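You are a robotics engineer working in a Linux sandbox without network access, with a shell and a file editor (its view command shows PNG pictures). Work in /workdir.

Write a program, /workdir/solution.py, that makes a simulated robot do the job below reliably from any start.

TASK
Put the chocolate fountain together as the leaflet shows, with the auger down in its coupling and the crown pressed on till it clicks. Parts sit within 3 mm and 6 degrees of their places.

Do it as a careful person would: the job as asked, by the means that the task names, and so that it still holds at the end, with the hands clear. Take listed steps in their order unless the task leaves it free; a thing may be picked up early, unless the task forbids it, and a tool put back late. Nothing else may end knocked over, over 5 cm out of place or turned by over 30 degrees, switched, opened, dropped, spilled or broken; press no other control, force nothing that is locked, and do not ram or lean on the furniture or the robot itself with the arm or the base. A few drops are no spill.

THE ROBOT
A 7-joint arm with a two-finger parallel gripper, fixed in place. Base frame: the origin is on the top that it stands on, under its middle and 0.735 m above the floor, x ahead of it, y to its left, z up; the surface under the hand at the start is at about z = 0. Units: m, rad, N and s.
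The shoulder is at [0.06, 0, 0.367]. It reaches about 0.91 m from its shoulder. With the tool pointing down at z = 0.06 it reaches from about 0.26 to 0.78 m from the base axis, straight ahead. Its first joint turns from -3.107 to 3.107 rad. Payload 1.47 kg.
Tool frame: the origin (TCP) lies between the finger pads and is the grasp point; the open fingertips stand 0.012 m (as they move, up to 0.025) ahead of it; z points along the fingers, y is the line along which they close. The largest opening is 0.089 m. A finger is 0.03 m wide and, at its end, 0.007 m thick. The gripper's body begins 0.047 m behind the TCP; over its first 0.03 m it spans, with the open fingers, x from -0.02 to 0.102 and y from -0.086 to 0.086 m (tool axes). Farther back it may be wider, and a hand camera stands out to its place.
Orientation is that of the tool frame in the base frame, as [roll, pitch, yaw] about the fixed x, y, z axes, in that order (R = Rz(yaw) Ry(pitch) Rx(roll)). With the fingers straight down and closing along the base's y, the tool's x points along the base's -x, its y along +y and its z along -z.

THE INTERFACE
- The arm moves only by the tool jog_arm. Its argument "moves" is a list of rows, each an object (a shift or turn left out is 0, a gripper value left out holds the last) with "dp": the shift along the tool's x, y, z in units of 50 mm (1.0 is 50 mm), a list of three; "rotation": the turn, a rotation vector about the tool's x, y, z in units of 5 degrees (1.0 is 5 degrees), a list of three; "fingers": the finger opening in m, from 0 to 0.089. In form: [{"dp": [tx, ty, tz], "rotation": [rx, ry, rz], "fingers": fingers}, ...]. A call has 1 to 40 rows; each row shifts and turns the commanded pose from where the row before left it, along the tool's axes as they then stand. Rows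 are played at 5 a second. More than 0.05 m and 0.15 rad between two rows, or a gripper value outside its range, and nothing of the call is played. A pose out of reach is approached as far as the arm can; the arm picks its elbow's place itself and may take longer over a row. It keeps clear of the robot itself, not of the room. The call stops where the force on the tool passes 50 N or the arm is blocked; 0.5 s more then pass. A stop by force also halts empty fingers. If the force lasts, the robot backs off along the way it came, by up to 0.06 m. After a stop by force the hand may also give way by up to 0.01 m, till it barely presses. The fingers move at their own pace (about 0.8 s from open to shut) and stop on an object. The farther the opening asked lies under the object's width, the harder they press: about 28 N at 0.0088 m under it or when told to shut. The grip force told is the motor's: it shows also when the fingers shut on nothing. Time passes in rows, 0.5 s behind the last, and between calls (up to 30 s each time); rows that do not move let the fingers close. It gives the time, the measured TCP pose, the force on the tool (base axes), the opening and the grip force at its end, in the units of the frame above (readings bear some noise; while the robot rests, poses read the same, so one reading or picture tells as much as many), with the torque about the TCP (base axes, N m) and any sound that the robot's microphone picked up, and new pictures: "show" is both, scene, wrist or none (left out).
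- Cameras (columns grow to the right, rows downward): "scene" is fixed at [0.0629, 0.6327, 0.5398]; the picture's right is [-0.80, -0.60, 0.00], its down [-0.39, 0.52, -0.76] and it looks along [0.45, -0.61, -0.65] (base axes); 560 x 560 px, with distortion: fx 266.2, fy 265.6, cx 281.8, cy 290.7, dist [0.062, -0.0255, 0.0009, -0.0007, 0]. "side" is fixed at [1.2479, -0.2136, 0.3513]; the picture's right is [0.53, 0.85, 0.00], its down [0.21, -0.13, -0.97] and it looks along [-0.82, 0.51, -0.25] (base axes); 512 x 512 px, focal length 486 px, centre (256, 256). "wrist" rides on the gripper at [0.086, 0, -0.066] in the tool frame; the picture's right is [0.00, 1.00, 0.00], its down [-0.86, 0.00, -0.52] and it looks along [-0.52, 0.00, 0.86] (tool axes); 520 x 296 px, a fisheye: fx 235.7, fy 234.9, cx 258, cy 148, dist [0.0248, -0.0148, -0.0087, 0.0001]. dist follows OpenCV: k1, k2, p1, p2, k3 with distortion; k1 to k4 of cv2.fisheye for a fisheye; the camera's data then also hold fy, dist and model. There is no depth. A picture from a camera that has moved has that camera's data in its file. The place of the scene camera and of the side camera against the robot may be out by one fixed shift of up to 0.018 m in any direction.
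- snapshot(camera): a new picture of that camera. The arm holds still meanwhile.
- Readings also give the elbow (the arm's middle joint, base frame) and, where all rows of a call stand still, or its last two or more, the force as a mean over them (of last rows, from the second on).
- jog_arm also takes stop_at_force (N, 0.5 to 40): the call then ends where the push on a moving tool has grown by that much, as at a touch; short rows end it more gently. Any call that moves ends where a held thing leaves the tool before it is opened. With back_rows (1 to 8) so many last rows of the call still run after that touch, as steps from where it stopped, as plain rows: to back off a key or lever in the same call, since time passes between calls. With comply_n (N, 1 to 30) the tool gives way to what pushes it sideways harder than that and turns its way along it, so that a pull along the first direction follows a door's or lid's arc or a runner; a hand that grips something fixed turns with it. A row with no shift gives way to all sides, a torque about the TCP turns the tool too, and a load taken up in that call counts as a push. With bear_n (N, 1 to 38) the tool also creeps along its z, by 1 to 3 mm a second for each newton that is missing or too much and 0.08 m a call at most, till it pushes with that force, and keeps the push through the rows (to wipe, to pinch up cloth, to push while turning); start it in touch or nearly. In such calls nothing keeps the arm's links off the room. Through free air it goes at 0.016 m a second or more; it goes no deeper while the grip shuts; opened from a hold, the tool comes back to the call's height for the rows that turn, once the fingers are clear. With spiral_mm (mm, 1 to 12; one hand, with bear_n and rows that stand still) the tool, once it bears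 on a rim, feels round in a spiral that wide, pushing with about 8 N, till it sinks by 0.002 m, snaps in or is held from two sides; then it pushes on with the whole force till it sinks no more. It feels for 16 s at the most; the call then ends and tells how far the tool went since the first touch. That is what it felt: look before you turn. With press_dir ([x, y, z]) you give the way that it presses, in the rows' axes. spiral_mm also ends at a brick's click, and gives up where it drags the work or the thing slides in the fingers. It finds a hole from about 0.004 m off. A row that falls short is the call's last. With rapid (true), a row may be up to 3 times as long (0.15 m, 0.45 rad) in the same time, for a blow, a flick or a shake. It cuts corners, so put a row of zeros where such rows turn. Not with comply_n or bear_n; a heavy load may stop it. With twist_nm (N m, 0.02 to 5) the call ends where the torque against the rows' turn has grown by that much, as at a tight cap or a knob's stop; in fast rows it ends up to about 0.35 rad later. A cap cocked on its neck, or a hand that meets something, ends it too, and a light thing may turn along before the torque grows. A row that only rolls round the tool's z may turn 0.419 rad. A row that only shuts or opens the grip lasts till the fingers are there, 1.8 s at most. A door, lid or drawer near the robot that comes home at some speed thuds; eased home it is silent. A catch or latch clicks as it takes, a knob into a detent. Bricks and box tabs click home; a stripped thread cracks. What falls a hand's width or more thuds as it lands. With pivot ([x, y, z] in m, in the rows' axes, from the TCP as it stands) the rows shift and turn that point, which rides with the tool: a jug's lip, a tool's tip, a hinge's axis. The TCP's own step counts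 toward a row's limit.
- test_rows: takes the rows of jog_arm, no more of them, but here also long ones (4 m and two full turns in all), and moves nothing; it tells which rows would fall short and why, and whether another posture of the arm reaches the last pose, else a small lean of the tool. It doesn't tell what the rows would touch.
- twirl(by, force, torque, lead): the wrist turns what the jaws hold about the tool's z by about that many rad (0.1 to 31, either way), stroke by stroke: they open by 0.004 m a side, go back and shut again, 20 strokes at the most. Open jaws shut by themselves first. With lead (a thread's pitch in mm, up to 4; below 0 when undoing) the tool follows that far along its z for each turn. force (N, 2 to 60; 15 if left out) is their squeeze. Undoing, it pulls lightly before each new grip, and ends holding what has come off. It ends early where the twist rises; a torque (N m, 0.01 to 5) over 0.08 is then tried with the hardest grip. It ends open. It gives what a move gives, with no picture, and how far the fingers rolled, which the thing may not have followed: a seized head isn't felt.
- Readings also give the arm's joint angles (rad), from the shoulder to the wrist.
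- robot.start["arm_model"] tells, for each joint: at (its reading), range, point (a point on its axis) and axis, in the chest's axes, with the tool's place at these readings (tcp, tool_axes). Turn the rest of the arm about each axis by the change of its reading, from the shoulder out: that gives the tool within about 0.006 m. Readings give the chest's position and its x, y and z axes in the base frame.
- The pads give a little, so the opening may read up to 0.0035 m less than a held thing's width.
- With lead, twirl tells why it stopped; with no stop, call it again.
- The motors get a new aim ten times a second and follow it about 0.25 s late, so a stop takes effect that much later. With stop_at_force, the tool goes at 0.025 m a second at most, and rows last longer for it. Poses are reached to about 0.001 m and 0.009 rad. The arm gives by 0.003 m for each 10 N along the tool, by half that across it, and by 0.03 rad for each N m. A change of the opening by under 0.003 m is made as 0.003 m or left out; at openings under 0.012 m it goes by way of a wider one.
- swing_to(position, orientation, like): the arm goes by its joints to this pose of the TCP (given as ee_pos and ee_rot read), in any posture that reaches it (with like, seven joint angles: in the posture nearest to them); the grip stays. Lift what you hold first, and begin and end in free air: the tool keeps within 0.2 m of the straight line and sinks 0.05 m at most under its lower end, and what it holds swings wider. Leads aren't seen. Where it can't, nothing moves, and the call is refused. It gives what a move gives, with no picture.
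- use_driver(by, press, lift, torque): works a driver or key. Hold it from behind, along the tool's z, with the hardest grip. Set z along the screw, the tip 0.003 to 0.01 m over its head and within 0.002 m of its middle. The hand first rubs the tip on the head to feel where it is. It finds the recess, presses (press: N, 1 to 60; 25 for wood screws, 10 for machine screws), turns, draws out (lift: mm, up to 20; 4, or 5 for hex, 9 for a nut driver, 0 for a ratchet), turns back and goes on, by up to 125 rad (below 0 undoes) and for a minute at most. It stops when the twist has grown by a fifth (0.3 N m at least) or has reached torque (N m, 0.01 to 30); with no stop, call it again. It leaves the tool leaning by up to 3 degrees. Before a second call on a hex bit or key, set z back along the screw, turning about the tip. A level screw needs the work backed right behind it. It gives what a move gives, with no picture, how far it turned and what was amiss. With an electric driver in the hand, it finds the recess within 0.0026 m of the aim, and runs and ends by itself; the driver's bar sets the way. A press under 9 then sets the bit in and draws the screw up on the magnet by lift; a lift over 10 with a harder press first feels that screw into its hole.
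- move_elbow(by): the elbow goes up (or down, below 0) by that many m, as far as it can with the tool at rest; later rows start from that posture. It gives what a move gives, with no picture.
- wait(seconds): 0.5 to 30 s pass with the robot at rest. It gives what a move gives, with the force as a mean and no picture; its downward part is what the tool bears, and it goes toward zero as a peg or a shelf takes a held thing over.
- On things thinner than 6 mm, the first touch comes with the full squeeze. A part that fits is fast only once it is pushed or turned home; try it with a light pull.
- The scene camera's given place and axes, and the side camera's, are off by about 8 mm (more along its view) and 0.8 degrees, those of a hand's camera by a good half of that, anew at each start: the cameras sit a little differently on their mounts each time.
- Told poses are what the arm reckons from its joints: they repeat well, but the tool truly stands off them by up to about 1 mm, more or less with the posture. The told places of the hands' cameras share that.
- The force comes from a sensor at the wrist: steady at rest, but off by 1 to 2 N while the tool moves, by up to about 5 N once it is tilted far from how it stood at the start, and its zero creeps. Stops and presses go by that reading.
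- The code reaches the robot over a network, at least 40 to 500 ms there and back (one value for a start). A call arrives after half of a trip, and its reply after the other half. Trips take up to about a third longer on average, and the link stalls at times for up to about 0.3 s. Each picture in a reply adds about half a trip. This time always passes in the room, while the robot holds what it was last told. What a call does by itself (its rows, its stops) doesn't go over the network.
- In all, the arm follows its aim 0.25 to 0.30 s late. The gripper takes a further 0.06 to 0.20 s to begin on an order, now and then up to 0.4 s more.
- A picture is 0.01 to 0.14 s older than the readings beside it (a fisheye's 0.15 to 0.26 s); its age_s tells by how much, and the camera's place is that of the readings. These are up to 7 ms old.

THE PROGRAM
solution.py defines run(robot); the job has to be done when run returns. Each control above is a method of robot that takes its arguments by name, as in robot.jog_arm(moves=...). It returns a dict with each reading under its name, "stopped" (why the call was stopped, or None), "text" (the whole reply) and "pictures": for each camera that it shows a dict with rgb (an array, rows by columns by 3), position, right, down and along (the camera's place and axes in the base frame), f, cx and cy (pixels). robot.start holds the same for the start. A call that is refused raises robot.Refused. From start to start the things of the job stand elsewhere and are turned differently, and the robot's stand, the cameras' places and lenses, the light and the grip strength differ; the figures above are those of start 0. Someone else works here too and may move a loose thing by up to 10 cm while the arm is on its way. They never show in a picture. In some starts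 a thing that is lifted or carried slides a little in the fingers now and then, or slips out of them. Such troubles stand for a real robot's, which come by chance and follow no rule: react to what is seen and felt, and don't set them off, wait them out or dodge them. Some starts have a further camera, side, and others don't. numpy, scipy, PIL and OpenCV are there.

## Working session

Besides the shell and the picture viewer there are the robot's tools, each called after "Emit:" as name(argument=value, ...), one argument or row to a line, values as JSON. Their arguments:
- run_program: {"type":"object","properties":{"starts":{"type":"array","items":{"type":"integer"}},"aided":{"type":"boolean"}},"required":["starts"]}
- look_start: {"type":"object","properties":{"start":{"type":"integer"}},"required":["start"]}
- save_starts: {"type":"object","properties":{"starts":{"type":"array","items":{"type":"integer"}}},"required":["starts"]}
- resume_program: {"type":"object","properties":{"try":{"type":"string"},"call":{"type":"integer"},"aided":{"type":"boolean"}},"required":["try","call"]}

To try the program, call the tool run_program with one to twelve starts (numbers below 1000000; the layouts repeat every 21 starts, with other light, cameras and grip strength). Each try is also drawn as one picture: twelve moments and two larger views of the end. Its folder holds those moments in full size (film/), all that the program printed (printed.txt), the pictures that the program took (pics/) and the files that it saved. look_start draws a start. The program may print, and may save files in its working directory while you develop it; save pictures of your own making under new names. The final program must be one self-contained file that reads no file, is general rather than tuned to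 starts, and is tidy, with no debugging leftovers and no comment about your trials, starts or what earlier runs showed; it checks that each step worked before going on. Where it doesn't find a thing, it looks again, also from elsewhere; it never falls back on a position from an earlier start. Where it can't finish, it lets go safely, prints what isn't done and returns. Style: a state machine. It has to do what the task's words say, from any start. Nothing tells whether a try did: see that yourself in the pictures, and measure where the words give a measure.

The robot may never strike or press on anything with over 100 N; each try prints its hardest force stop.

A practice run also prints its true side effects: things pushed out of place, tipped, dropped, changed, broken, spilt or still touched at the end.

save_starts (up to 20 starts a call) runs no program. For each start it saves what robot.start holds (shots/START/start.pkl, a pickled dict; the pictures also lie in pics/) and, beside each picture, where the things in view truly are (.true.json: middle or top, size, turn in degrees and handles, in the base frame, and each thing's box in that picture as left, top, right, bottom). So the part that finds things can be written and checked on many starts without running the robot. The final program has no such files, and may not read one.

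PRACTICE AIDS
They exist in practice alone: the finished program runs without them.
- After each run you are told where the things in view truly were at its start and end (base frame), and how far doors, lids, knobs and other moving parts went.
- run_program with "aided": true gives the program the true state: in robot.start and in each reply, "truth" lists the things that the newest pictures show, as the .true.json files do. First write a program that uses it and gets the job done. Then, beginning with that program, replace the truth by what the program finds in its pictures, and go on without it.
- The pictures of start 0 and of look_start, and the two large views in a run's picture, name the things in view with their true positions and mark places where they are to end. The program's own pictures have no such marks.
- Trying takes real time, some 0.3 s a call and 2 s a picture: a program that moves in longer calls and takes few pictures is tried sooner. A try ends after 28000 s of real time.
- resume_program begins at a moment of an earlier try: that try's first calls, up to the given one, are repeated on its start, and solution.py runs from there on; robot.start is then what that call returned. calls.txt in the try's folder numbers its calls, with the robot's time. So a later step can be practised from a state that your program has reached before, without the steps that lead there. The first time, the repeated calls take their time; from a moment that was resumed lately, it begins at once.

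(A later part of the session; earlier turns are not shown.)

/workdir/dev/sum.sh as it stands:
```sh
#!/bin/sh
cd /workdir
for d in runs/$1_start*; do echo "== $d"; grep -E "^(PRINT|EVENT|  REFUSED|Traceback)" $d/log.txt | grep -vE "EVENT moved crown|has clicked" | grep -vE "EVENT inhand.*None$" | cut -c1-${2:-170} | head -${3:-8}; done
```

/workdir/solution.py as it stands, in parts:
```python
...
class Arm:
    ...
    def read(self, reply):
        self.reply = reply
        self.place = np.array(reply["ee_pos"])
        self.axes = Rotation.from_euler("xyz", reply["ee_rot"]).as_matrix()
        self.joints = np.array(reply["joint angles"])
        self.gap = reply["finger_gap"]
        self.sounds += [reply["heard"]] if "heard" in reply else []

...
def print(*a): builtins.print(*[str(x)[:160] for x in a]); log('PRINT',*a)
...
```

Emit:
run_program(
  starts=[133,134,135,136,137,139,140,141,142,143,144,145],
  aided=true,
)

```text
start 133: the program ran to its end; ended at 501 s after 327 calls; force stops 0; side effects: none; picture: runs/037_start133/film.png
truly, at the start (base frame, m): chocolate fountain base middle [0.51, 0.21, 0.05], turned 0.0 degrees; fountain basin middle [0.188, 0.257, 0.023], turned 0.0 degrees; drive coupling middle [0.289, 0.135, 0.017], turned 142.0 degrees; auger middle [0.34, 0.232, 0.071], turned 0.0 degrees; fountain tower middle [0.34, 0.312, 0.084], turned 0.0 degrees; lump sieve middle [0.779, 0.161, 0.017], turned 2.0 degrees; large tier middle [0.695, 0.277, 0.019], turned 2.0 degrees; medium tier middle [0.845, 0.291, 0.019], turned 2.0 degrees; small tier middle [0.674, 0.152, 0.019], turned 2.0 degrees; fountain crown middle [0.882, 0.162, 0.019], turned 2.0 degrees; basin tray middle [0.24, 0.237, 0.008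], turned 0.0 degrees; chocolate fountain leaflet middle [0.496, 0.488, 0.133], turned 2.0 degrees
truly, at the end (base frame, m): chocolate fountain base middle [0.51, 0.21, 0.05], turned 0.0 degrees; fountain basin middle [0.511, 0.21, 0.094], turned -79.0 degrees; drive coupling middle [0.51, 0.21, 0.1], turned 95.0 degrees; auger middle [0.51, 0.21, 0.168], turned -81.0 degrees; fountain tower middle [0.51, 0.21, 0.159], turned -29.0 degrees; lump sieve middle [0.51, 0.209, 0.092], turned 81.0 degrees; large tier middle [0.51, 0.21, 0.128], turned 5.0 degrees; medium tier middle [0.51, 0.209, 0.164], turned -43.0 degrees; small tier middle [0.511, 0.21, 0.2], turned 33.0 degrees; fountain crown middle [0.51, 0.21, 0.244], turned 121.0 degrees; chocolate fountain leaflet middle [0.496, 0.488, 0.133], turned 2.0 degrees; tier tray middle [0.772, 0.229, 0.006], turned 2.0 degrees; basin tray middle [0.24, 0.237, 0.008], turned 0.0 degrees
truly, parts that move: kitchen tap lever turns from 0 (shut) to 40 (open) degrees: -0 at the start, -0 to -0 on the way, -0 at the end; kitchen tap spout turns from 0 (shut) to 60 (open) degrees: 0 at the start, 0 to 0 on the way, 0 at the end
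The fountain is together and its crown has clicked.

start 134: the program ran to its end; ended at 572 s after 327 calls; force stops 0; side effects: none; picture: runs/037_start134/film.png
truly, at the start (base frame, m): chocolate fountain base middle [0.46, 0.26, 0.05], turned 0.0 degrees; fountain basin middle [0.116, 0.3, 0.023], turned 2.0 degrees; drive coupling middle [0.237, 0.225, 0.017], turned -137.0 degrees; auger middle [0.269, 0.28, 0.071], turned 2.0 degrees; fountain tower middle [0.266, 0.359, 0.084], turned 2.0 degrees; lump sieve middle [0.736, 0.208, 0.017], turned -1.0 degrees; large tier middle [0.657, 0.327, 0.019], turned -1.0 degrees; medium tier middle [0.807, 0.335, 0.019], turned -1.0 degrees; small tier middle [0.63, 0.202, 0.019], turned -1.0 degrees; fountain crown middle [0.833, 0.234, 0.019], turned 169.0 degrees; basin tray middle [0.169, 0.281, 0.008], turned 2.0 degrees; chocolate fountain leaflet middle [0.445, 0.54, 0.133], turned 3.0 degrees
truly, at the end (base frame, m): chocolate fountain base middle [0.46, 0.26, 0.05], turned 0.0 degrees; fountain basin middle [0.46, 0.26, 0.094], turned -99.0 degrees; drive coupling middle [0.46, 0.26, 0.1], turned -177.0 degrees; auger middle [0.46, 0.26, 0.168], turned 5.0 degrees; fountain tower middle [0.46, 0.26, 0.159], turned -45.0 degrees; lump sieve middle [0.46, 0.26, 0.092], turned 74.0 degrees; large tier middle [0.461, 0.26, 0.128], turned 10.0 degrees; medium tier middle [0.46, 0.26, 0.164], turned 24.0 degrees; small tier middle [0.461, 0.26, 0.2], turned 49.0 degrees; fountain crown middle [0.46, 0.26, 0.244], turned -56.0 degrees; chocolate fountain leaflet middle [0.445, 0.54, 0.133], turned 3.0 degrees; tier tray middle [0.731, 0.276, 0.006], turned -1.0 degrees
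truly, parts that move: kitchen tap lever turns from 0 (shut) to 40 (open) degrees: -0 at the start, -0 to -0 on the way, -0 at the end
The fountain is together and its crown has clicked.

start 135: the program ran to its end; ended at 646 s after 435 calls; force stops 0; side effects: none; picture: runs/037_start135/film.png
truly, at the start (base frame, m): chocolate fountain base middle [0.495, 0.198, 0.05], turned -135.0 degrees; fountain basin middle [0.756, 0.392, 0.023], turned -135.0 degrees; drive coupling middle [0.634, 0.361, 0.017], turned -79.0 degrees; auger middle [0.631, 0.303, 0.071], turned -135.0 degrees; fountain tower middle [0.687, 0.246, 0.084], turned -135.0 degrees; lump sieve middle [0.271, 0.032, 0.017], turned -135.0 degrees; large tier middle [0.412, 0.006, 0.019], turned -135.0 degrees; medium tier middle [0.313, -0.108, 0.019], turned -135.0 degrees; small tier middle [0.341, 0.112, 0.019], turned -135.0 degrees; fountain crown middle [0.197, -0.039, 0.019], turned -135.0 degrees; chocolate fountain leaflet middle [0.683, -0.015, 0.133], turned -131.0 degrees; tier tray middle [0.323, -0.012, 0.006], turned -135.0 degrees
truly, at the end (base frame, m): chocolate fountain base middle [0.56, 0.161, 0.05], turned -131.0 degrees; fountain basin middle [0.56, 0.161, 0.094], turned 133.0 degrees; drive coupling middle [0.56, 0.161, 0.1], turned -132.0 degrees; auger middle [0.56, 0.161, 0.168], turned -132.0 degrees; fountain tower middle [0.561, 0.161, 0.159], turned -157.0 degrees; lump sieve middle [0.56, 0.16, 0.092], turned 30.0 degrees; large tier middle [0.561, 0.16, 0.128], turned -135.0 degrees; medium tier middle [0.561, 0.16, 0.163], turned -157.0 degrees; small tier middle [0.561, 0.161, 0.2], turned -164.0 degrees; fountain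 crown middle [0.561, 0.161, 0.244], turned 155.0 degrees; chocolate fountain leaflet middle [0.683, -0.015, 0.133], turned -131.0 degrees; kitchen tap lever middle [0.882, -0.143, 0.247], turned to -0.0 degrees (shut 0.0, open 40.0); tier tray middle [0.323, -0.012, 0.006], turned -135.0 degrees; kitchen tap spout middle [0.829, -0.226, 0.448], turned to 0.0 degrees (shut 0.0, open 60.0); basin tray middle [0.705, 0.37, 0.008], turned -135.0 degrees
truly, parts that move: kitchen tap lever turns from 0 (shut) to 40 (open) degrees: -0 at the start, -0 to -0 on the way, -0 at the end; kitchen tap spout turns from 0 (shut) to 60 (open) degrees: 0 at the start, 0 to 0 on the way, 0 at the end
carry, basin: a swing was stopped: the held thing left the tool; the commanded pose is now the measured one
lift, basin: it is not in the fingers
lift, tower: a move was stopped: stopped in row 3: the held thing left the tool; the commanded pose is now the measured one
The fountain is together and its crown has clicked.

start 136: the program ran to its end; ended at 567 s after 346 calls; force stops 0; side effects: none; picture: runs/037_start136/film.png
truly, at the start (base frame, m): chocolate fountain base middle [0.41, 0.26, 0.05], turned 0.0 degrees; fountain basin middle [0.088, 0.307, 0.023], turned 0.0 degrees; drive coupling middle [0.226, 0.175, 0.017], turned 100.0 degrees; auger middle [0.24, 0.282, 0.071], turned 0.0 degrees; fountain tower middle [0.24, 0.362, 0.084], turned 0.0 degrees; lump sieve middle [0.686, 0.219, 0.017], turned 0.0 degrees; large tier middle [0.605, 0.337, 0.019], turned 0.0 degrees; medium tier middle [0.755, 0.347, 0.019], turned 0.0 degrees; small tier middle [0.58, 0.212, 0.019], turned 0.0 degrees; fountain crown middle [0.788, 0.217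, 0.019], turned 0.0 degrees; chocolate fountain leaflet middle [0.404, 0.542, 0.133], turned 4.0 degrees; tier tray middle [0.68, 0.287, 0.006], turned 0.0 degrees
truly, at the end (base frame, m): chocolate fountain base middle [0.41, 0.26, 0.05], turned 0.0 degrees; fountain basin middle [0.41, 0.26, 0.094], turned -100.0 degrees; drive coupling middle [0.41, 0.26, 0.1], turned 93.0 degrees; auger middle [0.41, 0.26, 0.168], turned 6.0 degrees; fountain tower middle [0.41, 0.26, 0.159], turned -26.0 degrees; lump sieve middle [0.41, 0.26, 0.092], turned 55.0 degrees; large tier middle [0.41, 0.26, 0.127], turned 0.0 degrees; medium tier middle [0.41, 0.26, 0.164], turned -2.0 degrees; small tier middle [0.41, 0.26, 0.199], turned 64.0 degrees; fountain crown middle [0.41, 0.26, 0.244], turned 14.0 degrees; chocolate fountain leaflet middle [0.404, 0.542, 0.133], turned 4.0 degrees; tier tray middle [0.68, 0.287, 0.006], turned 0.0 degrees; basin tray middle [0.14, 0.287, 0.008], turned 0.0 degrees
truly, parts that move: kitchen tap lever turns from 0 (shut) to 40 (open) degrees: -0 at the start, -0 to -0 on the way, -0 at the end
grasp, medium tier: it has moved
The fountain is together and its crown has clicked.

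start 137: the program ran to its end; ended at 450 s after 325 calls; force stops 0; side effects: none; picture: runs/037_start137/film.png
truly, at the start (base frame, m): chocolate fountain base middle [0.509, -0.141, 0.05], turned -45.0 degrees; fountain basin middle [0.315, 0.119, 0.023], turned -45.0 degrees; drive coupling middle [0.275, -0.005, 0.017], turned 16.0 degrees; auger middle [0.404, -0.006, 0.071], turned -45.0 degrees; fountain tower middle [0.461, 0.051, 0.084], turned -45.0 degrees; lump sieve middle [0.675, -0.366, 0.017], turned -45.0 degrees; large tier middle [0.701, -0.225, 0.019], turned -45.0 degrees; medium tier middle [0.815, -0.324, 0.019], turned -45.0 degrees; small tier middle [0.595, -0.296, 0.019], turned -45.0 degrees; fountain crown middle [0.746, -0.439, 0.019], turned -45.0 degrees
truly, at the end (base frame, m): chocolate fountain base middle [0.509, -0.141, 0.05], turned -45.0 degrees; fountain basin middle [0.509, -0.142, 0.094], turned -120.0 degrees; drive coupling middle [0.509, -0.141, 0.1], turned -46.0 degrees; auger middle [0.508, -0.141, 0.168], turned -47.0 degrees; fountain tower middle [0.509, -0.141, 0.159], turned -112.0 degrees; lump sieve middle [0.509, -0.141, 0.092], turned 15.0 degrees; large tier middle [0.509, -0.141, 0.128], turned -45.0 degrees; medium tier middle [0.508, -0.141, 0.164], turned -16.0 degrees; small tier middle [0.509, -0.141, 0.2], turned 1.0 degrees; fountain crown middle [0.509, -0.141, 0.244], turned 105.0 degrees; chocolate fountain leaflet middle [0.708, 0.044, 0.133], turned -45.0 degrees; tier tray middle [0.719, -0.313, 0.006], turned -45.0 degrees; basin tray middle [0.337, 0.069, 0.008], turned -45.0 degrees
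truly, parts that move: kitchen tap lever turns from 0 (shut) to 40 (open) degrees: -0 at the start, -0 to -0 on the way, -0 at the end; kitchen tap spout turns from 0 (shut) to 60 (open) degrees: 0 at the start, 0 to 0 on the way, 0 at the end
The fountain is together and its crown has clicked.

start 139: the program ran to its end; ended at 527 s after 319 calls; force stops 0; side effects: none; picture: runs/037_start139/film.png
truly, at the start (base frame, m): chocolate fountain base middle [0.49, -0.21, 0.05], turned -180.0 degrees; fountain basin middle [0.812, -0.257, 0.023], turned 180.0 degrees; drive coupling middle [0.718, -0.149, 0.017], turned 66.0 degrees; auger middle [0.66, -0.232, 0.071], turned 180.0 degrees; fountain tower middle [0.66, -0.312, 0.084], turned 180.0 degrees; lump sieve middle [0.214, -0.169, 0.017], turned 180.0 degrees; large tier middle [0.295, -0.287, 0.019], turned 180.0 degrees; medium tier middle [0.145, -0.297, 0.019], turned -180.0 degrees; small tier middle [0.32, -0.162, 0.019], turned -180.0 degrees; fountain crown middle [0.112, -0.167, 0.019], turned -180.0 degrees; chocolate fountain leaflet middle [0.45, -0.489, 0.133], turned -176.0 degrees; basin tray middle [0.76, -0.237, 0.008], turned 180.0 degrees; tier tray middle [0.22, -0.237, 0.006], turned -180.0 degrees
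truly, at the end (base frame, m): chocolate fountain base middle [0.49, -0.21, 0.05], turned -180.0 degrees; fountain basin middle [0.49, -0.21, 0.094], turned 70.0 degrees; drive coupling middle [0.49, -0.21, 0.1], turned 92.0 degrees; auger middle [0.49, -0.21, 0.168], turned -178.0 degrees; fountain tower middle [0.49, -0.21, 0.159], turned 175.0 degrees; lump sieve middle [0.49, -0.209, 0.092], turned -20.0 degrees; large tier middle [0.49, -0.21, 0.127], turned 175.0 degrees; medium tier middle [0.49, -0.21, 0.164], turned 179.0 degrees; small tier middle [0.49, -0.21, 0.2], turned -152.0 degrees; fountain crown middle [0.49, -0.21, 0.244], turned 136.0 degrees; chocolate fountain leaflet middle [0.45, -0.489, 0.133], turned -176.0 degrees; tier tray middle [0.22, -0.237, 0.006], turned -180.0 degrees
truly, parts that move: kitchen tap lever turns from 0 (shut) to 40 (open) degrees: -0 at the start, -0 to -0 on the way, -0 at the end
The fountain is together and its crown has clicked.

start 140: the program ran to its end; ended at 546 s after 335 calls; force stops 0; side effects: none; picture: runs/037_start140/film.png
truly, at the start (base frame, m): chocolate fountain base middle [0.495, 0.198, 0.05], turned -135.0 degrees; fountain basin middle [0.771, 0.416, 0.023], turned -135.0 degrees; drive coupling middle [0.633, 0.463, 0.017], turned -28.0 degrees; auger middle [0.646, 0.325, 0.071], turned -135.0 degrees; fountain tower middle [0.703, 0.269, 0.084], turned -135.0 degrees; lump sieve middle [0.271, 0.032, 0.017], turned -135.0 degrees; large tier middle [0.412, 0.006, 0.019], turned -135.0 degrees; medium tier middle [0.313, -0.108, 0.019], turned -135.0 degrees; small tier middle [0.341, 0.112, 0.019], turned -135.0 degrees; fountain crown middle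 [0.197, -0.039, 0.019], turned -135.0 degrees; chocolate fountain leaflet middle [0.76, 0.071, 0.133], turned -132.0 degrees; tier tray middle [0.323, -0.012, 0.006], turned -135.0 degrees; kitchen tap spout middle [0.829, -0.226, 0.448], turned to 0.0 degrees (shut 0.0, open 60.0); kitchen tap lever middle [0.882, -0.143, 0.247], turned to -0.0 degrees (shut 0.0, open 40.0)
truly, at the end (base frame, m): chocolate fountain base middle [0.495, 0.198, 0.05], turned -135.0 degrees; fountain basin middle [0.495, 0.198, 0.094], turned 164.0 degrees; drive coupling middle [0.495, 0.198, 0.1], turned -48.0 degrees; auger middle [0.495, 0.198, 0.168], turned -140.0 degrees; fountain tower middle [0.495, 0.198, 0.159], turned -133.0 degrees; lump sieve middle [0.494, 0.197, 0.092], turned 78.0 degrees; large tier middle [0.495, 0.199, 0.128], turned -55.0 degrees; medium tier middle [0.495, 0.199, 0.164], turned -31.0 degrees; small tier middle [0.495, 0.198, 0.199], turned -164.0 degrees; fountain crown middle [0.495, 0.198, 0.244], turned 17.0 degrees; chocolate fountain leaflet middle [0.76, 0.071, 0.133], turned -132.0 degrees; tier tray middle [0.323, -0.012, 0.006], turned -135.0 degrees; basin tray middle [0.72, 0.393, 0.008], turned -135.0 degrees
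truly, parts that move: kitchen tap spout turns from 0 (shut) to 60 (open) degrees: 0 at the start, 0 to 0 on the way, 0 at the end; kitchen tap lever turns from 0 (shut) to 40 (open) degrees: -0 at the start, -0 to -0 on the way, -0 at the end
seat, lump sieve: it is not in the fingers
The fountain is together and its crown has clicked.

start 141: the program ran to its end; ended at 547 s after 398 calls; force stops 0; side effects: none; picture: runs/037_start141/film.png
truly, at the start (base frame, m): chocolate fountain base middle [0.49, -0.21, 0.05], turned -180.0 degrees; fountain basin middle [0.812, -0.257, 0.023], turned 180.0 degrees; drive coupling middle [0.688, -0.174, 0.017], turned -158.0 degrees; auger middle [0.66, -0.232, 0.071], turned 180.0 degrees; fountain tower middle [0.66, -0.312, 0.084], turned 180.0 degrees; lump sieve middle [0.214, -0.169, 0.017], turned 180.0 degrees; large tier middle [0.295, -0.287, 0.019], turned 180.0 degrees; medium tier middle [0.145, -0.297, 0.019], turned -180.0 degrees; small tier middle [0.32, -0.162, 0.019], turned -180.0 degrees; fountain crown middle [0.112, -0.167, 0.019], turned -180.0 degrees; tier tray middle [0.22, -0.237, 0.006], turned -180.0 degrees; chocolate fountain leaflet middle [0.518, -0.493, 0.133], turned -179.0 degrees
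truly, at the end (base frame, m): chocolate fountain base middle [0.49, -0.21, 0.05], turned 180.0 degrees; fountain basin middle [0.491, -0.21, 0.094], turned 75.0 degrees; drive coupling middle [0.49, -0.21, 0.1], turned -176.0 degrees; auger middle [0.49, -0.21, 0.168], turned -176.0 degrees; fountain tower middle [0.491, -0.211, 0.159], turned -158.0 degrees; lump sieve middle [0.491, -0.211, 0.092], turned -17.0 degrees; large tier middle [0.491, -0.211, 0.128], turned 177.0 degrees; medium tier middle [0.491, -0.211, 0.163], turned -158.0 degrees; small tier middle [0.492, -0.211, 0.199], turned -157.0 degrees; fountain crown middle [0.491, -0.211, 0.244], turned 142.0 degrees; chocolate fountain leaflet middle [0.518, -0.493, 0.133], turned -179.0 degrees; tier tray middle [0.22, -0.237, 0.006], turned 180.0 degrees
truly, parts that move: kitchen tap lever turns from 0 (shut) to 40 (open) degrees: -0 at the start, -0 to -0 on the way, -0 at the end; kitchen tap spout turns from 0 (shut) to 60 (open) degrees: 0 at the start, 0 to 0 on the way, 0 at the end
lift, tower: it slid in the fingers
carry, medium tier: a swing was stopped: the held thing left the tool; the commanded pose is now the measured one
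The fountain is together and its crown has clicked.

start 142: the program ran to its end; ended at 665 s after 447 calls; force stops 0; side effects: none; picture: runs/037_start142/film.png
truly, at the start (base frame, m): chocolate fountain base middle [0.509, -0.141, 0.05], turned -45.0 degrees; fountain basin middle [0.293, 0.132, 0.023], turned -44.0 degrees; drive coupling middle [0.31, -0.055, 0.017], turned 136.0 degrees; auger middle [0.384, 0.008, 0.071], turned -44.0 degrees; fountain tower middle [0.44, 0.065, 0.084], turned -44.0 degrees; lump sieve middle [0.675, -0.366, 0.017], turned -45.0 degrees; large tier middle [0.701, -0.225, 0.019], turned -45.0 degrees; medium tier middle [0.815, -0.324, 0.019], turned -45.0 degrees; small tier middle [0.595, -0.296, 0.019], turned -45.0 degrees; fountain crown middle [0.738, -0.426, 0.019], turned -48.0 degrees; chocolate fountain leaflet middle [0.656, 0.093, 0.133], turned -44.0 degrees; basin tray middle [0.316, 0.081, 0.008], turned -44.0 degrees
truly, at the end (base frame, m): chocolate fountain base middle [0.509, -0.141, 0.05], turned -45.0 degrees; fountain basin middle [0.509, -0.142, 0.094], turned 7.0 degrees; drive coupling middle [0.509, -0.141, 0.1], turned 48.0 degrees; auger middle [0.509, -0.141, 0.168], turned -41.0 degrees; fountain tower middle [0.509, -0.142, 0.159], turned -71.0 degrees; lump sieve middle [0.509, -0.141, 0.092], turned 16.0 degrees; large tier middle [0.509, -0.142, 0.127], turned -45.0 degrees; medium tier middle [0.509, -0.142, 0.163], turned -14.0 degrees; small tier middle [0.509, -0.142, 0.2], turned -49.0 degrees; fountain crown middle [0.509, -0.142, 0.244], turned -9.0 degrees; chocolate fountain leaflet middle [0.656, 0.093, 0.133], turned -44.0 degrees;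 tier tray middle [0.719, -0.313, 0.006], turned -45.0 degrees; basin tray middle [0.316, 0.081, 0.008], turned -44.0 degrees
truly, parts that move: kitchen tap lever turns from 0 (shut) to 40 (open) degrees: -0 at the start, -0 to -0 on the way, -0 at the end; kitchen tap spout turns from 0 (shut) to 60 (open) degrees: 0 at the start, 0 to 0 on the way, 0 at the end
carry, basin: a swing was stopped: the held thing left the tool; the commanded pose is now the measured one
lift, basin: a move was stopped: stopped in row 3: the held thing left the tool; the commanded pose is now the measured one
lift, tower: it slid in the fingers
lift, small tier: a move was stopped: stopped in row 3: the held thing left the tool; the commanded pose is now the measured one
The fountain is together and its crown has clicked.

start 143: the program ran to its end; ended at 551 s after 386 calls; force stops 0; side effects: none; picture: runs/037_start143/film.png
truly, at the start (base frame, m): chocolate fountain base middle [0.46, 0.26, 0.05], turned 0.0 degrees; fountain basin middle [0.117, 0.307, 0.023], turned -1.0 degrees; drive coupling middle [0.268, 0.182, 0.017], turned 106.0 degrees; auger middle [0.269, 0.28, 0.071], turned -1.0 degrees; fountain tower middle [0.27, 0.36, 0.084], turned -1.0 degrees; lump sieve middle [0.738, 0.211, 0.017], turned 2.0 degrees; large tier middle [0.652, 0.326, 0.019], turned 2.0 degrees; medium tier middle [0.801, 0.342, 0.019], turned 2.0 degrees; small tier middle [0.632, 0.2, 0.019], turned 2.0 degrees; fountain crown middle [0.828, 0.23, 0.019], turned -97.0 degrees; chocolate fountain leaflet middle [0.418, 0.528, 0.133], turned 1.0 degrees; basin tray middle [0.169, 0.286, 0.008], turned -1.0 degrees
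truly, at the end (base frame, m): chocolate fountain base middle [0.46, 0.26, 0.05], turned 0.0 degrees; fountain basin middle [0.46, 0.261, 0.094], turned -18.0 degrees; drive coupling middle [0.46, 0.26, 0.1], turned 93.0 degrees; auger middle [0.46, 0.26, 0.168], turned -84.0 degrees; fountain tower middle [0.461, 0.261, 0.159], turned 36.0 degrees; lump sieve middle [0.461, 0.26, 0.092], turned 74.0 degrees; large tier middle [0.461, 0.26, 0.128], turned 14.0 degrees; medium tier middle [0.461, 0.26, 0.164], turned 28.0 degrees; small tier middle [0.461, 0.261, 0.2], turned 52.0 degrees; fountain crown middle [0.461, 0.261, 0.244], turned 37.0 degrees; chocolate fountain leaflet middle [0.418, 0.528, 0.133], turned 1.0 degrees; tier tray middle [0.729, 0.279, 0.006], turned 2.0 degrees
truly, parts that move: kitchen tap lever turns from 0 (shut) to 40 (open) degrees: -0 at the start, -0 to -0 on the way, -0 at the end
carry, tower: a swing was stopped: the held thing left the tool; the commanded pose is now the measured one
The fountain is together and its crown has clicked.

start 144: the program ran to its end; ended at 583 s after 340 calls; force stops 0; side effects: none; picture: runs/037_start144/film.png
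truly, at the start (base frame, m): chocolate fountain base middle [0.49, -0.21, 0.05], turned -180.0 degrees; fountain basin middle [0.834, -0.244, 0.023], turned -177.0 degrees; drive coupling middle [0.714, -0.235, 0.017], turned -82.0 degrees; auger middle [0.681, -0.226, 0.071], turned -177.0 degrees; fountain tower middle [0.684, -0.306, 0.084], turned -177.0 degrees; lump sieve middle [0.214, -0.169, 0.017], turned 180.0 degrees; large tier middle [0.295, -0.287, 0.019], turned 180.0 degrees; medium tier middle [0.145, -0.297, 0.019], turned -180.0 degrees; small tier middle [0.32, -0.162, 0.019], turned -180.0 degrees; fountain crown middle [0.112, -0.167, 0.019], turned -180.0 degrees; tier tray middle [0.22, -0.237, 0.006], turned -180.0 degrees; chocolate fountain leaflet middle [0.513, -0.493, 0.133], turned 175.0 degrees
truly, at the end (base frame, m): chocolate fountain base middle [0.49, -0.21, 0.05], turned 180.0 degrees; fountain basin middle [0.49, -0.21, 0.094], turned 62.0 degrees; drive coupling middle [0.49, -0.21, 0.1], turned -90.0 degrees; auger middle [0.491, -0.21, 0.168], turned -180.0 degrees; fountain tower middle [0.491, -0.21, 0.159], turned 173.0 degrees; lump sieve middle [0.49, -0.209, 0.092], turned -19.0 degrees; large tier middle [0.491, -0.21, 0.128], turned -176.0 degrees; medium tier middle [0.491, -0.21, 0.164], turned -79.0 degrees; small tier middle [0.491, -0.21, 0.2], turned 161.0 degrees; fountain crown middle [0.491, -0.21, 0.244], turned 135.0 degrees; chocolate fountain leaflet middle [0.513, -0.493, 0.133], turned 175.0 degrees; tier tray middle [0.22, -0.237, 0.006], turned 180.0 degrees
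truly, parts that move: kitchen tap lever turns from 0 (shut) to 40 (open) degrees: -0 at the start, -0 to -0 on the way, -0 at the end; kitchen tap spout turns from 0 (shut) to 60 (open) degrees: 0 at the start, 0 to 0 on the way, 0 at the end
The fountain is together and its crown has clicked.

start 145: the program ran to its end; ended at 744 s after 412 calls; force stops 0; side effects: none; picture: runs/037_start145/film.png
truly, at the start (base frame, m): chocolate fountain base middle [0.509, -0.141, 0.05], turned -45.0 degrees; fountain basin middle [0.315, 0.119, 0.023], turned -45.0 degrees; drive coupling middle [0.301, -0.047, 0.017], turned 171.0 degrees; auger middle [0.404, -0.006, 0.071], turned -45.0 degrees; fountain tower middle [0.461, 0.051, 0.084], turned -45.0 degrees; lump sieve middle [0.669, -0.367, 0.017], turned -46.0 degrees; large tier middle [0.697, -0.227, 0.019], turned -46.0 degrees; medium tier middle [0.809, -0.328, 0.019], turned -46.0 degrees; small tier middle [0.59, -0.296, 0.019], turned -46.0 degrees; fountain crown middle [0.738, -0.442, 0.019], turned -46.0 degrees
truly, at the end (base frame, m): chocolate fountain base middle [0.509, -0.141, 0.05], turned -45.0 degrees; fountain basin middle [0.509, -0.142, 0.094], turned -120.0 degrees; drive coupling middle [0.509, -0.141, 0.1], turned 135.0 degrees; auger middle [0.509, -0.141, 0.168], turned -45.0 degrees; fountain tower middle [0.509, -0.142, 0.159], turned -104.0 degrees; lump sieve middle [0.508, -0.141, 0.092], turned 15.0 degrees; large tier middle [0.509, -0.142, 0.127], turned -44.0 degrees; medium tier middle [0.509, -0.142, 0.164], turned -150.0 degrees; small tier middle [0.509, -0.142, 0.2], turned -32.0 degrees; fountain crown middle [0.509, -0.142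, 0.244], turned -157.0 degrees; chocolate fountain leaflet middle [0.691, 0.077, 0.133], turned -42.0 degrees; basin tray middle [0.337, 0.069, 0.008], turned -45.0 degrees
truly, parts that move: kitchen tap spout turns from 0 (shut) to 60 (open) degrees: 0 at the start, 0 to 0 on the way, 0 at the end; kitchen tap lever turns from 0 (shut) to 40 (open) degrees: -0 at the start, -0 to -0 on the way, -0 at the end
seat, medium tier: it does not go down to its seat
lift, medium tier: it is not in the fingers
The fountain is together and its crown has clicked.
```

```bash
cd /workdir && ls && ls dev src runs | head -100 && cat dev/mk.sh && dev/sum.sh 037 200 12
```

```text
__pycache__
a1.py
bak
dev
m1.png
m2.png
mont.py
pics
runs
shots
solution.py
src
start0
t1.py
t2.py
tr.py
tr.txt
v1.py
dev:
a1.py
a2.py
b1.py
b2.py
b3.py
b4.py
b5.py
c1.py
c2.py
c3.py
c4.py
c5.py
c6.py
c7.py
c8.py
c9.py
cal011.pkl
cam.py
d1.py
e1.py
e2.py
e3.py
e4.py
e5.py
f1.py
f2.py
f3.py
f4.py
f5.py
feas.py
feas2.py
fing.py
g9.py
geo1.py
geo2.py
geo3.py
geo4.py
h9.py
harness.py
kin0.py
lay.py
lib.py
lib0.py
logwrap.py
m1.py
m_common.py
mk.sh
mount011.pkl
n1.py
n2.py
n3.py
n4.py
rel.py
res.sh
seat.py
show.py
sub.py
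sum.sh
sv.py
t1.py
t2.py
t3.py
t4.py
tv1.py
tv2.py
tv3.py
tv4.py
tv5.py
v1.py
v10.py
v11.py
v2.py
v3.py
v4.py
v5.py
v6.py
v7.py
v8.py
v9.py
w1.py
w2.py
w3.py
w4.py
w5.py
w6.py
w7.py
w8.py
w9.py
why.py
why2.py
x1.py
x2.py
x3.py
y1.py
z1.py
z2.py
z3.py
z4.py
z5.py
#!/bin/sh
cd /workdir
if [ "$1" = final ]; then cat src/*.py > solution.py; else cat src/*.py dev/logwrap.py > solution.py; fi
[ "$1" = drop ] && sed -i 's/^DROP=False/DROP=True/' solution.py
python -m py_compile solution.py && wc -l solution.py
== runs/037_start133
== runs/037_start134
== runs/037_start135
EVENT moved base 15 55.1 [0.495, 0.198, 0.05] [0.55, 0.166, 0.05] -135.0 -130.0 0 tcp [0.5347, 0.1584, 0.1327]
EVENT moved base 16 56.3 [0.55, 0.166, 0.05] [0.56, 0.161, 0.05] -130.0 -131.0 0 tcp [0.5344, 0.1582, 0.1328]
EVENT inhand basin 54 121.8 [-84.0, -2.1, 154.9] tilt 0 [0.766, 0.396, 0.023] gap 0.0459 the held thing left the tool; the commanded pose is now the measured one
PRINT carry, basin: a swing was stopped: the held thing left the tool; the commanded pose is now the measured one
PRINT lift, basin: it is not in the fingers
PRINT lift, tower: a move was stopped: stopped in row 3: the held thing left the tool; the commanded pose is now the measured one
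== runs/037_start136
EVENT moved medium tier 218 374.9 [0.755, 0.347, 0.019] [0.663, 0.314, 0.019] 0.0 2.0 0 tcp [0.7535, 0.3428, 0.0562]
PRINT grasp, medium tier: it has moved
== runs/037_start137
== runs/037_start139
== runs/037_start140
EVENT moved tower 179 318.6 [0.495, 0.199, 0.159] [0.492, 0.196, 0.16] -130.0 -132.0 2 tcp [0.4983, 0.1873, 0.1282]
PRINT seat, lump sieve: it is not in the fingers
== runs/037_start141
PRINT lift, tower: it slid in the fingers
EVENT inhand tower 177 239.8 [-2.3, -0.3, 2.6] tilt 0 [0.489, -0.21, 0.159] gap 0.0326 stopped in row 39: the force on the tool changed by as much as was asked; the commanded pose now lies on the row'
EVENT inhand medium tier 266 366.4 [-73.4, -4.7, 99.8] tilt 0 [0.223, -0.302, 0.019] gap 0.0355 the held thing left the tool; the commanded pose is now the measured one
PRINT carry, medium tier: a swing was stopped: the held thing left the tool; the commanded pose is now the measured one
== runs/037_start142
EVENT inhand basin 46 102.6 [-51.6, -42.0, 129.5] tilt 0 [0.33, 0.142, 0.023] gap 0.0461 the held thing left the tool; the commanded pose is now the measured one
PRINT carry, basin: a swing was stopped: the held thing left the tool; the commanded pose is now the measured one
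PRINT lift, basin: a move was stopped: stopped in row 3: the held thing left the tool; the commanded pose is now the measured one
PRINT lift, tower: it slid in the fingers
PRINT lift, small tier: a move was stopped: stopped in row 3: the held thing left the tool; the commanded pose is now the measured one
== runs/037_start143
EVENT inhand tower 138 203.7 [-11.6, -121.0, 182.5] tilt 94 [0.183, 0.373, 0.026] gap 0.0204 the held thing left the tool; the commanded pose is now the measured one
PRINT carry, tower: a swing was stopped: the held thing left the tool; the commanded pose is now the measured one
EVENT moved tower 139 205.9 [0.183, 0.373, 0.026] [0.181, 0.363, 0.026] -103.0 -102.0 94 tcp [0.3557, 0.3759, 0.3059]
  REFUSED swing_to [1.634, 0.141, 0.07, 2.412, -0.695, 0.92, -0.712] -> [ 1.5395  0.4415  0.      2.1046 -0.9138  1.4199  2.626 ] [0.2556 0.3682 0.1967] it found no way there; nothing moved
EVENT moved tower 177 295.1 [0.273, 0.358, 0.085] [0.277, 0.357, 0.084] 75.0 75.0 0 tcp [0.255, 0.3681, 0.1613]
== runs/037_start144
EVENT moved auger 75 174.0 [0.681, -0.226, 0.071] [0.674, -0.227, 0.072] -177.0 -177.0 7 tcp [0.7176, -0.2299, 0.0448]
EVENT moved auger 79 178.9 [0.675, -0.225, 0.072] [0.68, -0.226, 0.071] -177.0 -177.0 0 tcp [0.7173, -0.2301, 0.0423]
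== runs/037_start145
EVENT inhand medium tier 244 437.9 [-4.8, -1.1, 5.5] tilt 0 [0.508, -0.141, 0.163] gap 0.0462 stopped in row 29: the force on the tool changed by as much as was asked; the commanded pose now lies on t
PRINT seat, medium tier: it does not go down to its seat
PRINT lift, medium tier: it is not in the fingers
```

```bash
cd /workdir && dev/mk.sh final && python - <<'E'
import ast,re
s=open('solution.py').read()
t=ast.parse(s)
names={}
for n in ast.walk(t):
    if isinstance(n,(ast.FunctionDef,ast.ClassDef)): names[n.name]=n.lineno
for n in t.body:
    if isinstance(n,ast.Assign):
        for x in n.targets:
            for y in ast.walk(x):
                if isinstance(y,ast.Name): names[y.id]=n.lineno
    if isinstance(n,(ast.Import,ast.ImportFrom)):
        for a in n.names: names[(a.asname or a.name).split('.')[0]]=n.lineno
for k,l in names.items():
    if len(re.findall(r'\b'+re.escape(k)+r'\b',s))<2: print('unused',k,l)
for f in ast.walk(t):
    if isinstance(f,ast.FunctionDef):
        st={};ld=set()
        for n in ast.walk(f):
            if isinstance(n,ast.Name):
                if isinstance(n.ctx,ast.Store): st[n.id]=n.lineno
                else: ld.add(n.id)
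        for a in f.args.args: st[a.arg]=f.lineno
        for k,l in st.items():
            if k not in ld and k not in('_','self'): print('unused local',f.name,k,l)
print(max(len(l) for l in s.splitlines()))
print([ (i+1,len(l)) for i,l in enumerate(s.splitlines()) if len(l)>120])
E
grep -n "open(\|pickle\|truth\|imwrite\|start [0-9]" solution.py; sed -n 1,140p solution.py
```

```text
1788 solution.py
unused __post_init__ 96
142
[(135, 124), (207, 121), (219, 122), (333, 122), (577, 122), (597, 122), (683, 121), (1062, 125), (1145, 127), (1149, 128), (1175, 123), (1239, 121), (1358, 127), (1373, 124), (1381, 124), (1419, 132), (1440, 123), (1449, 122), (1479, 123), (1495, 124), (1543, 132), (1568, 125), (1609, 142), (1651, 122), (1777, 124)]
"""Puts the chocolate fountain together in the order of its leaflet.

Everything is found with the wrist camera, whose true place on the hand is first worked out from
several views of the table. Each part is a round body whose circles are fitted to the pictures:
on its tray, in the fingers and on the fountain. `Job` is the state machine that does the work.
"""
from collections import Counter
from dataclasses import dataclass, field, replace
from itertools import product

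import cv2
import numpy as np
from scipy.optimize import least_squares
from scipy.spatial.transform import Rotation

UP = np.array([0.0, 0.0, 1.0])


class Trouble(Exception):
    """A step did not work; the state machine decides how to go on."""


class NoWay(Trouble):
    """The arm cannot get there that way; nothing has been touched."""


def turn(vector):
    return Rotation.from_rotvec(vector).as_matrix()


def turn_vector(matrix):
    return Rotation.from_matrix(matrix).as_rotvec()


def tipping(start, end):
    """The shortest turn from one direction to another."""
    axis = np.cross(start, end)
    return turn(axis * angle_between(start, end) / (np.linalg.norm(axis) + 1e-12))


def angle_between(a, b):
    return np.arctan2(np.linalg.norm(np.cross(a, b)), a @ b)


def level(angle):
    return np.array([np.cos(angle), np.sin(angle), 0.0])


def bearing(vector):
    return np.arctan2(vector[1], vector[0])


def wrap(angle, period=2 * np.pi):
    return (angle + period / 2) % period - period / 2


def around(count):
    return np.arange(count) * 2 * np.pi / count


def at_height(place, z):
    return np.array([place[0], place[1], z])


def flat_distance(a, b):
    return float(np.hypot(a[0] - b[0], a[1] - b[1]))


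def tool_axes(heading, lean):
    """Tool axes with the camera toward `heading` and the fingers leaning that way by `lean`."""
    x = np.cos(lean) * level(heading) + np.sin(lean) * UP
    z = np.sin(lean) * level(heading) - np.cos(lean) * UP
    return np.column_stack([x, np.cross(z, x), z])


# ---------------------------------------------------------------- the fountain's parts

# A circle shows as a step in colour. A thin rim shows as two steps from near by and as a ridge from afar.
STEP, NEAR_STEP, FAR_RIDGE = range(3)
NEAR_BY = 0.135


@dataclass(eq=False)
class Shape:
    """A round body, in radii and heights over its foot.

    outlines: lines along its surface; rings: (radius, height, kind) of the circles that show when it stands;
    paint: (colour, sign, radius, height) of circles that have a colour (sign 1) or lack it (sign -1),
    the body's own colour first; side_rings: (radius, height) of further circles that show when it lies.
    """
    outlines: list
    rings: list
    paint: tuple = ()
    side_rings: tuple = ()

    def __post_init__(self):
        self.radius, self.height = np.vstack(self.outlines).max(0)
        self.is_rod = self.height > 2 * self.radius
        self.bands = np.array([(*a, *b) for line in self.outlines for a, b in zip(line, line[1:])])
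        circles = [circle(*ring) for ring in self.rings]
        self.marks = np.vstack(circles)
        self.ring_of = np.repeat(np.arange(len(circles)), [len(marks) for marks in circles])
        self.points = self.marks[:, :3]
        self.side_marks = [circle(*ring) for ring in self.side_rings]

    def silhouette(self, eye):
        """Marks on the lines along which the surface turns away from an eye."""
        marks = []
        for r, z, next_r, next_z in self.bands[np.abs(self.bands[:, 3] - self.bands[:, 1]) > 0.004]:
            slope, length = (next_r - r) / (next_z - z), np.hypot(next_r - r, next_z - z)
            cosine = (r + slope * (eye[2] - z)) / (np.hypot(eye[0], eye[1]) + 1e-9)
            for side in (-1, 1) if abs(cosine) < 1 else ():
                out = level(bearing(eye) + side * np.arccos(cosine))
                way = ((next_r - r) * out + (next_z - z) * UP) / length
                marks += [(*(r * out + z * UP + s * way), *way, STEP) for s in np.arange(0.0015, length, 0.003)]
        return np.reshape(marks, (-1, 7))


def circle(radius, z, kind=STEP):
    """Marks on a circle. A mark is a point on an edge, the edge's tangent there and its kind."""
    return np.array([(*(radius * level(angle) + z * UP), *level(angle + np.pi / 2), kind)
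                     for angle in around(36 + int(500 * radius))])


def rim(inner, outer, z):
    return [(inner, z, NEAR_STEP), (outer, z, NEAR_STEP), ((inner + outer) / 2, z, FAR_RIDGE)]


def dome(bore, radius, height, colour):
    """A tier or the sieve: a collar on a skirt."""
    collar, neck = bore + 0.0045, height - 0.01
    outline = [(bore, neck), (bore, height), (collar, height), (collar, neck),
               (0.4 * collar + 0.6 * radius, 0.6 * neck), (radius, 0)]
    return Shape([outline], [(bore, height, STEP), (bore, neck, NEAR_STEP), (collar, height, STEP), (radius, 0, STEP)],
                 ((colour, 1, radius - 0.008, 0.4 * neck), ("pale" if colour == "steel" else colour, -1, radius + 0.007, 0),
                  ("dark", 1, 0.6 * bore, height)), ((collar, neck), (bore, neck)))


@dataclass
class Part:
```

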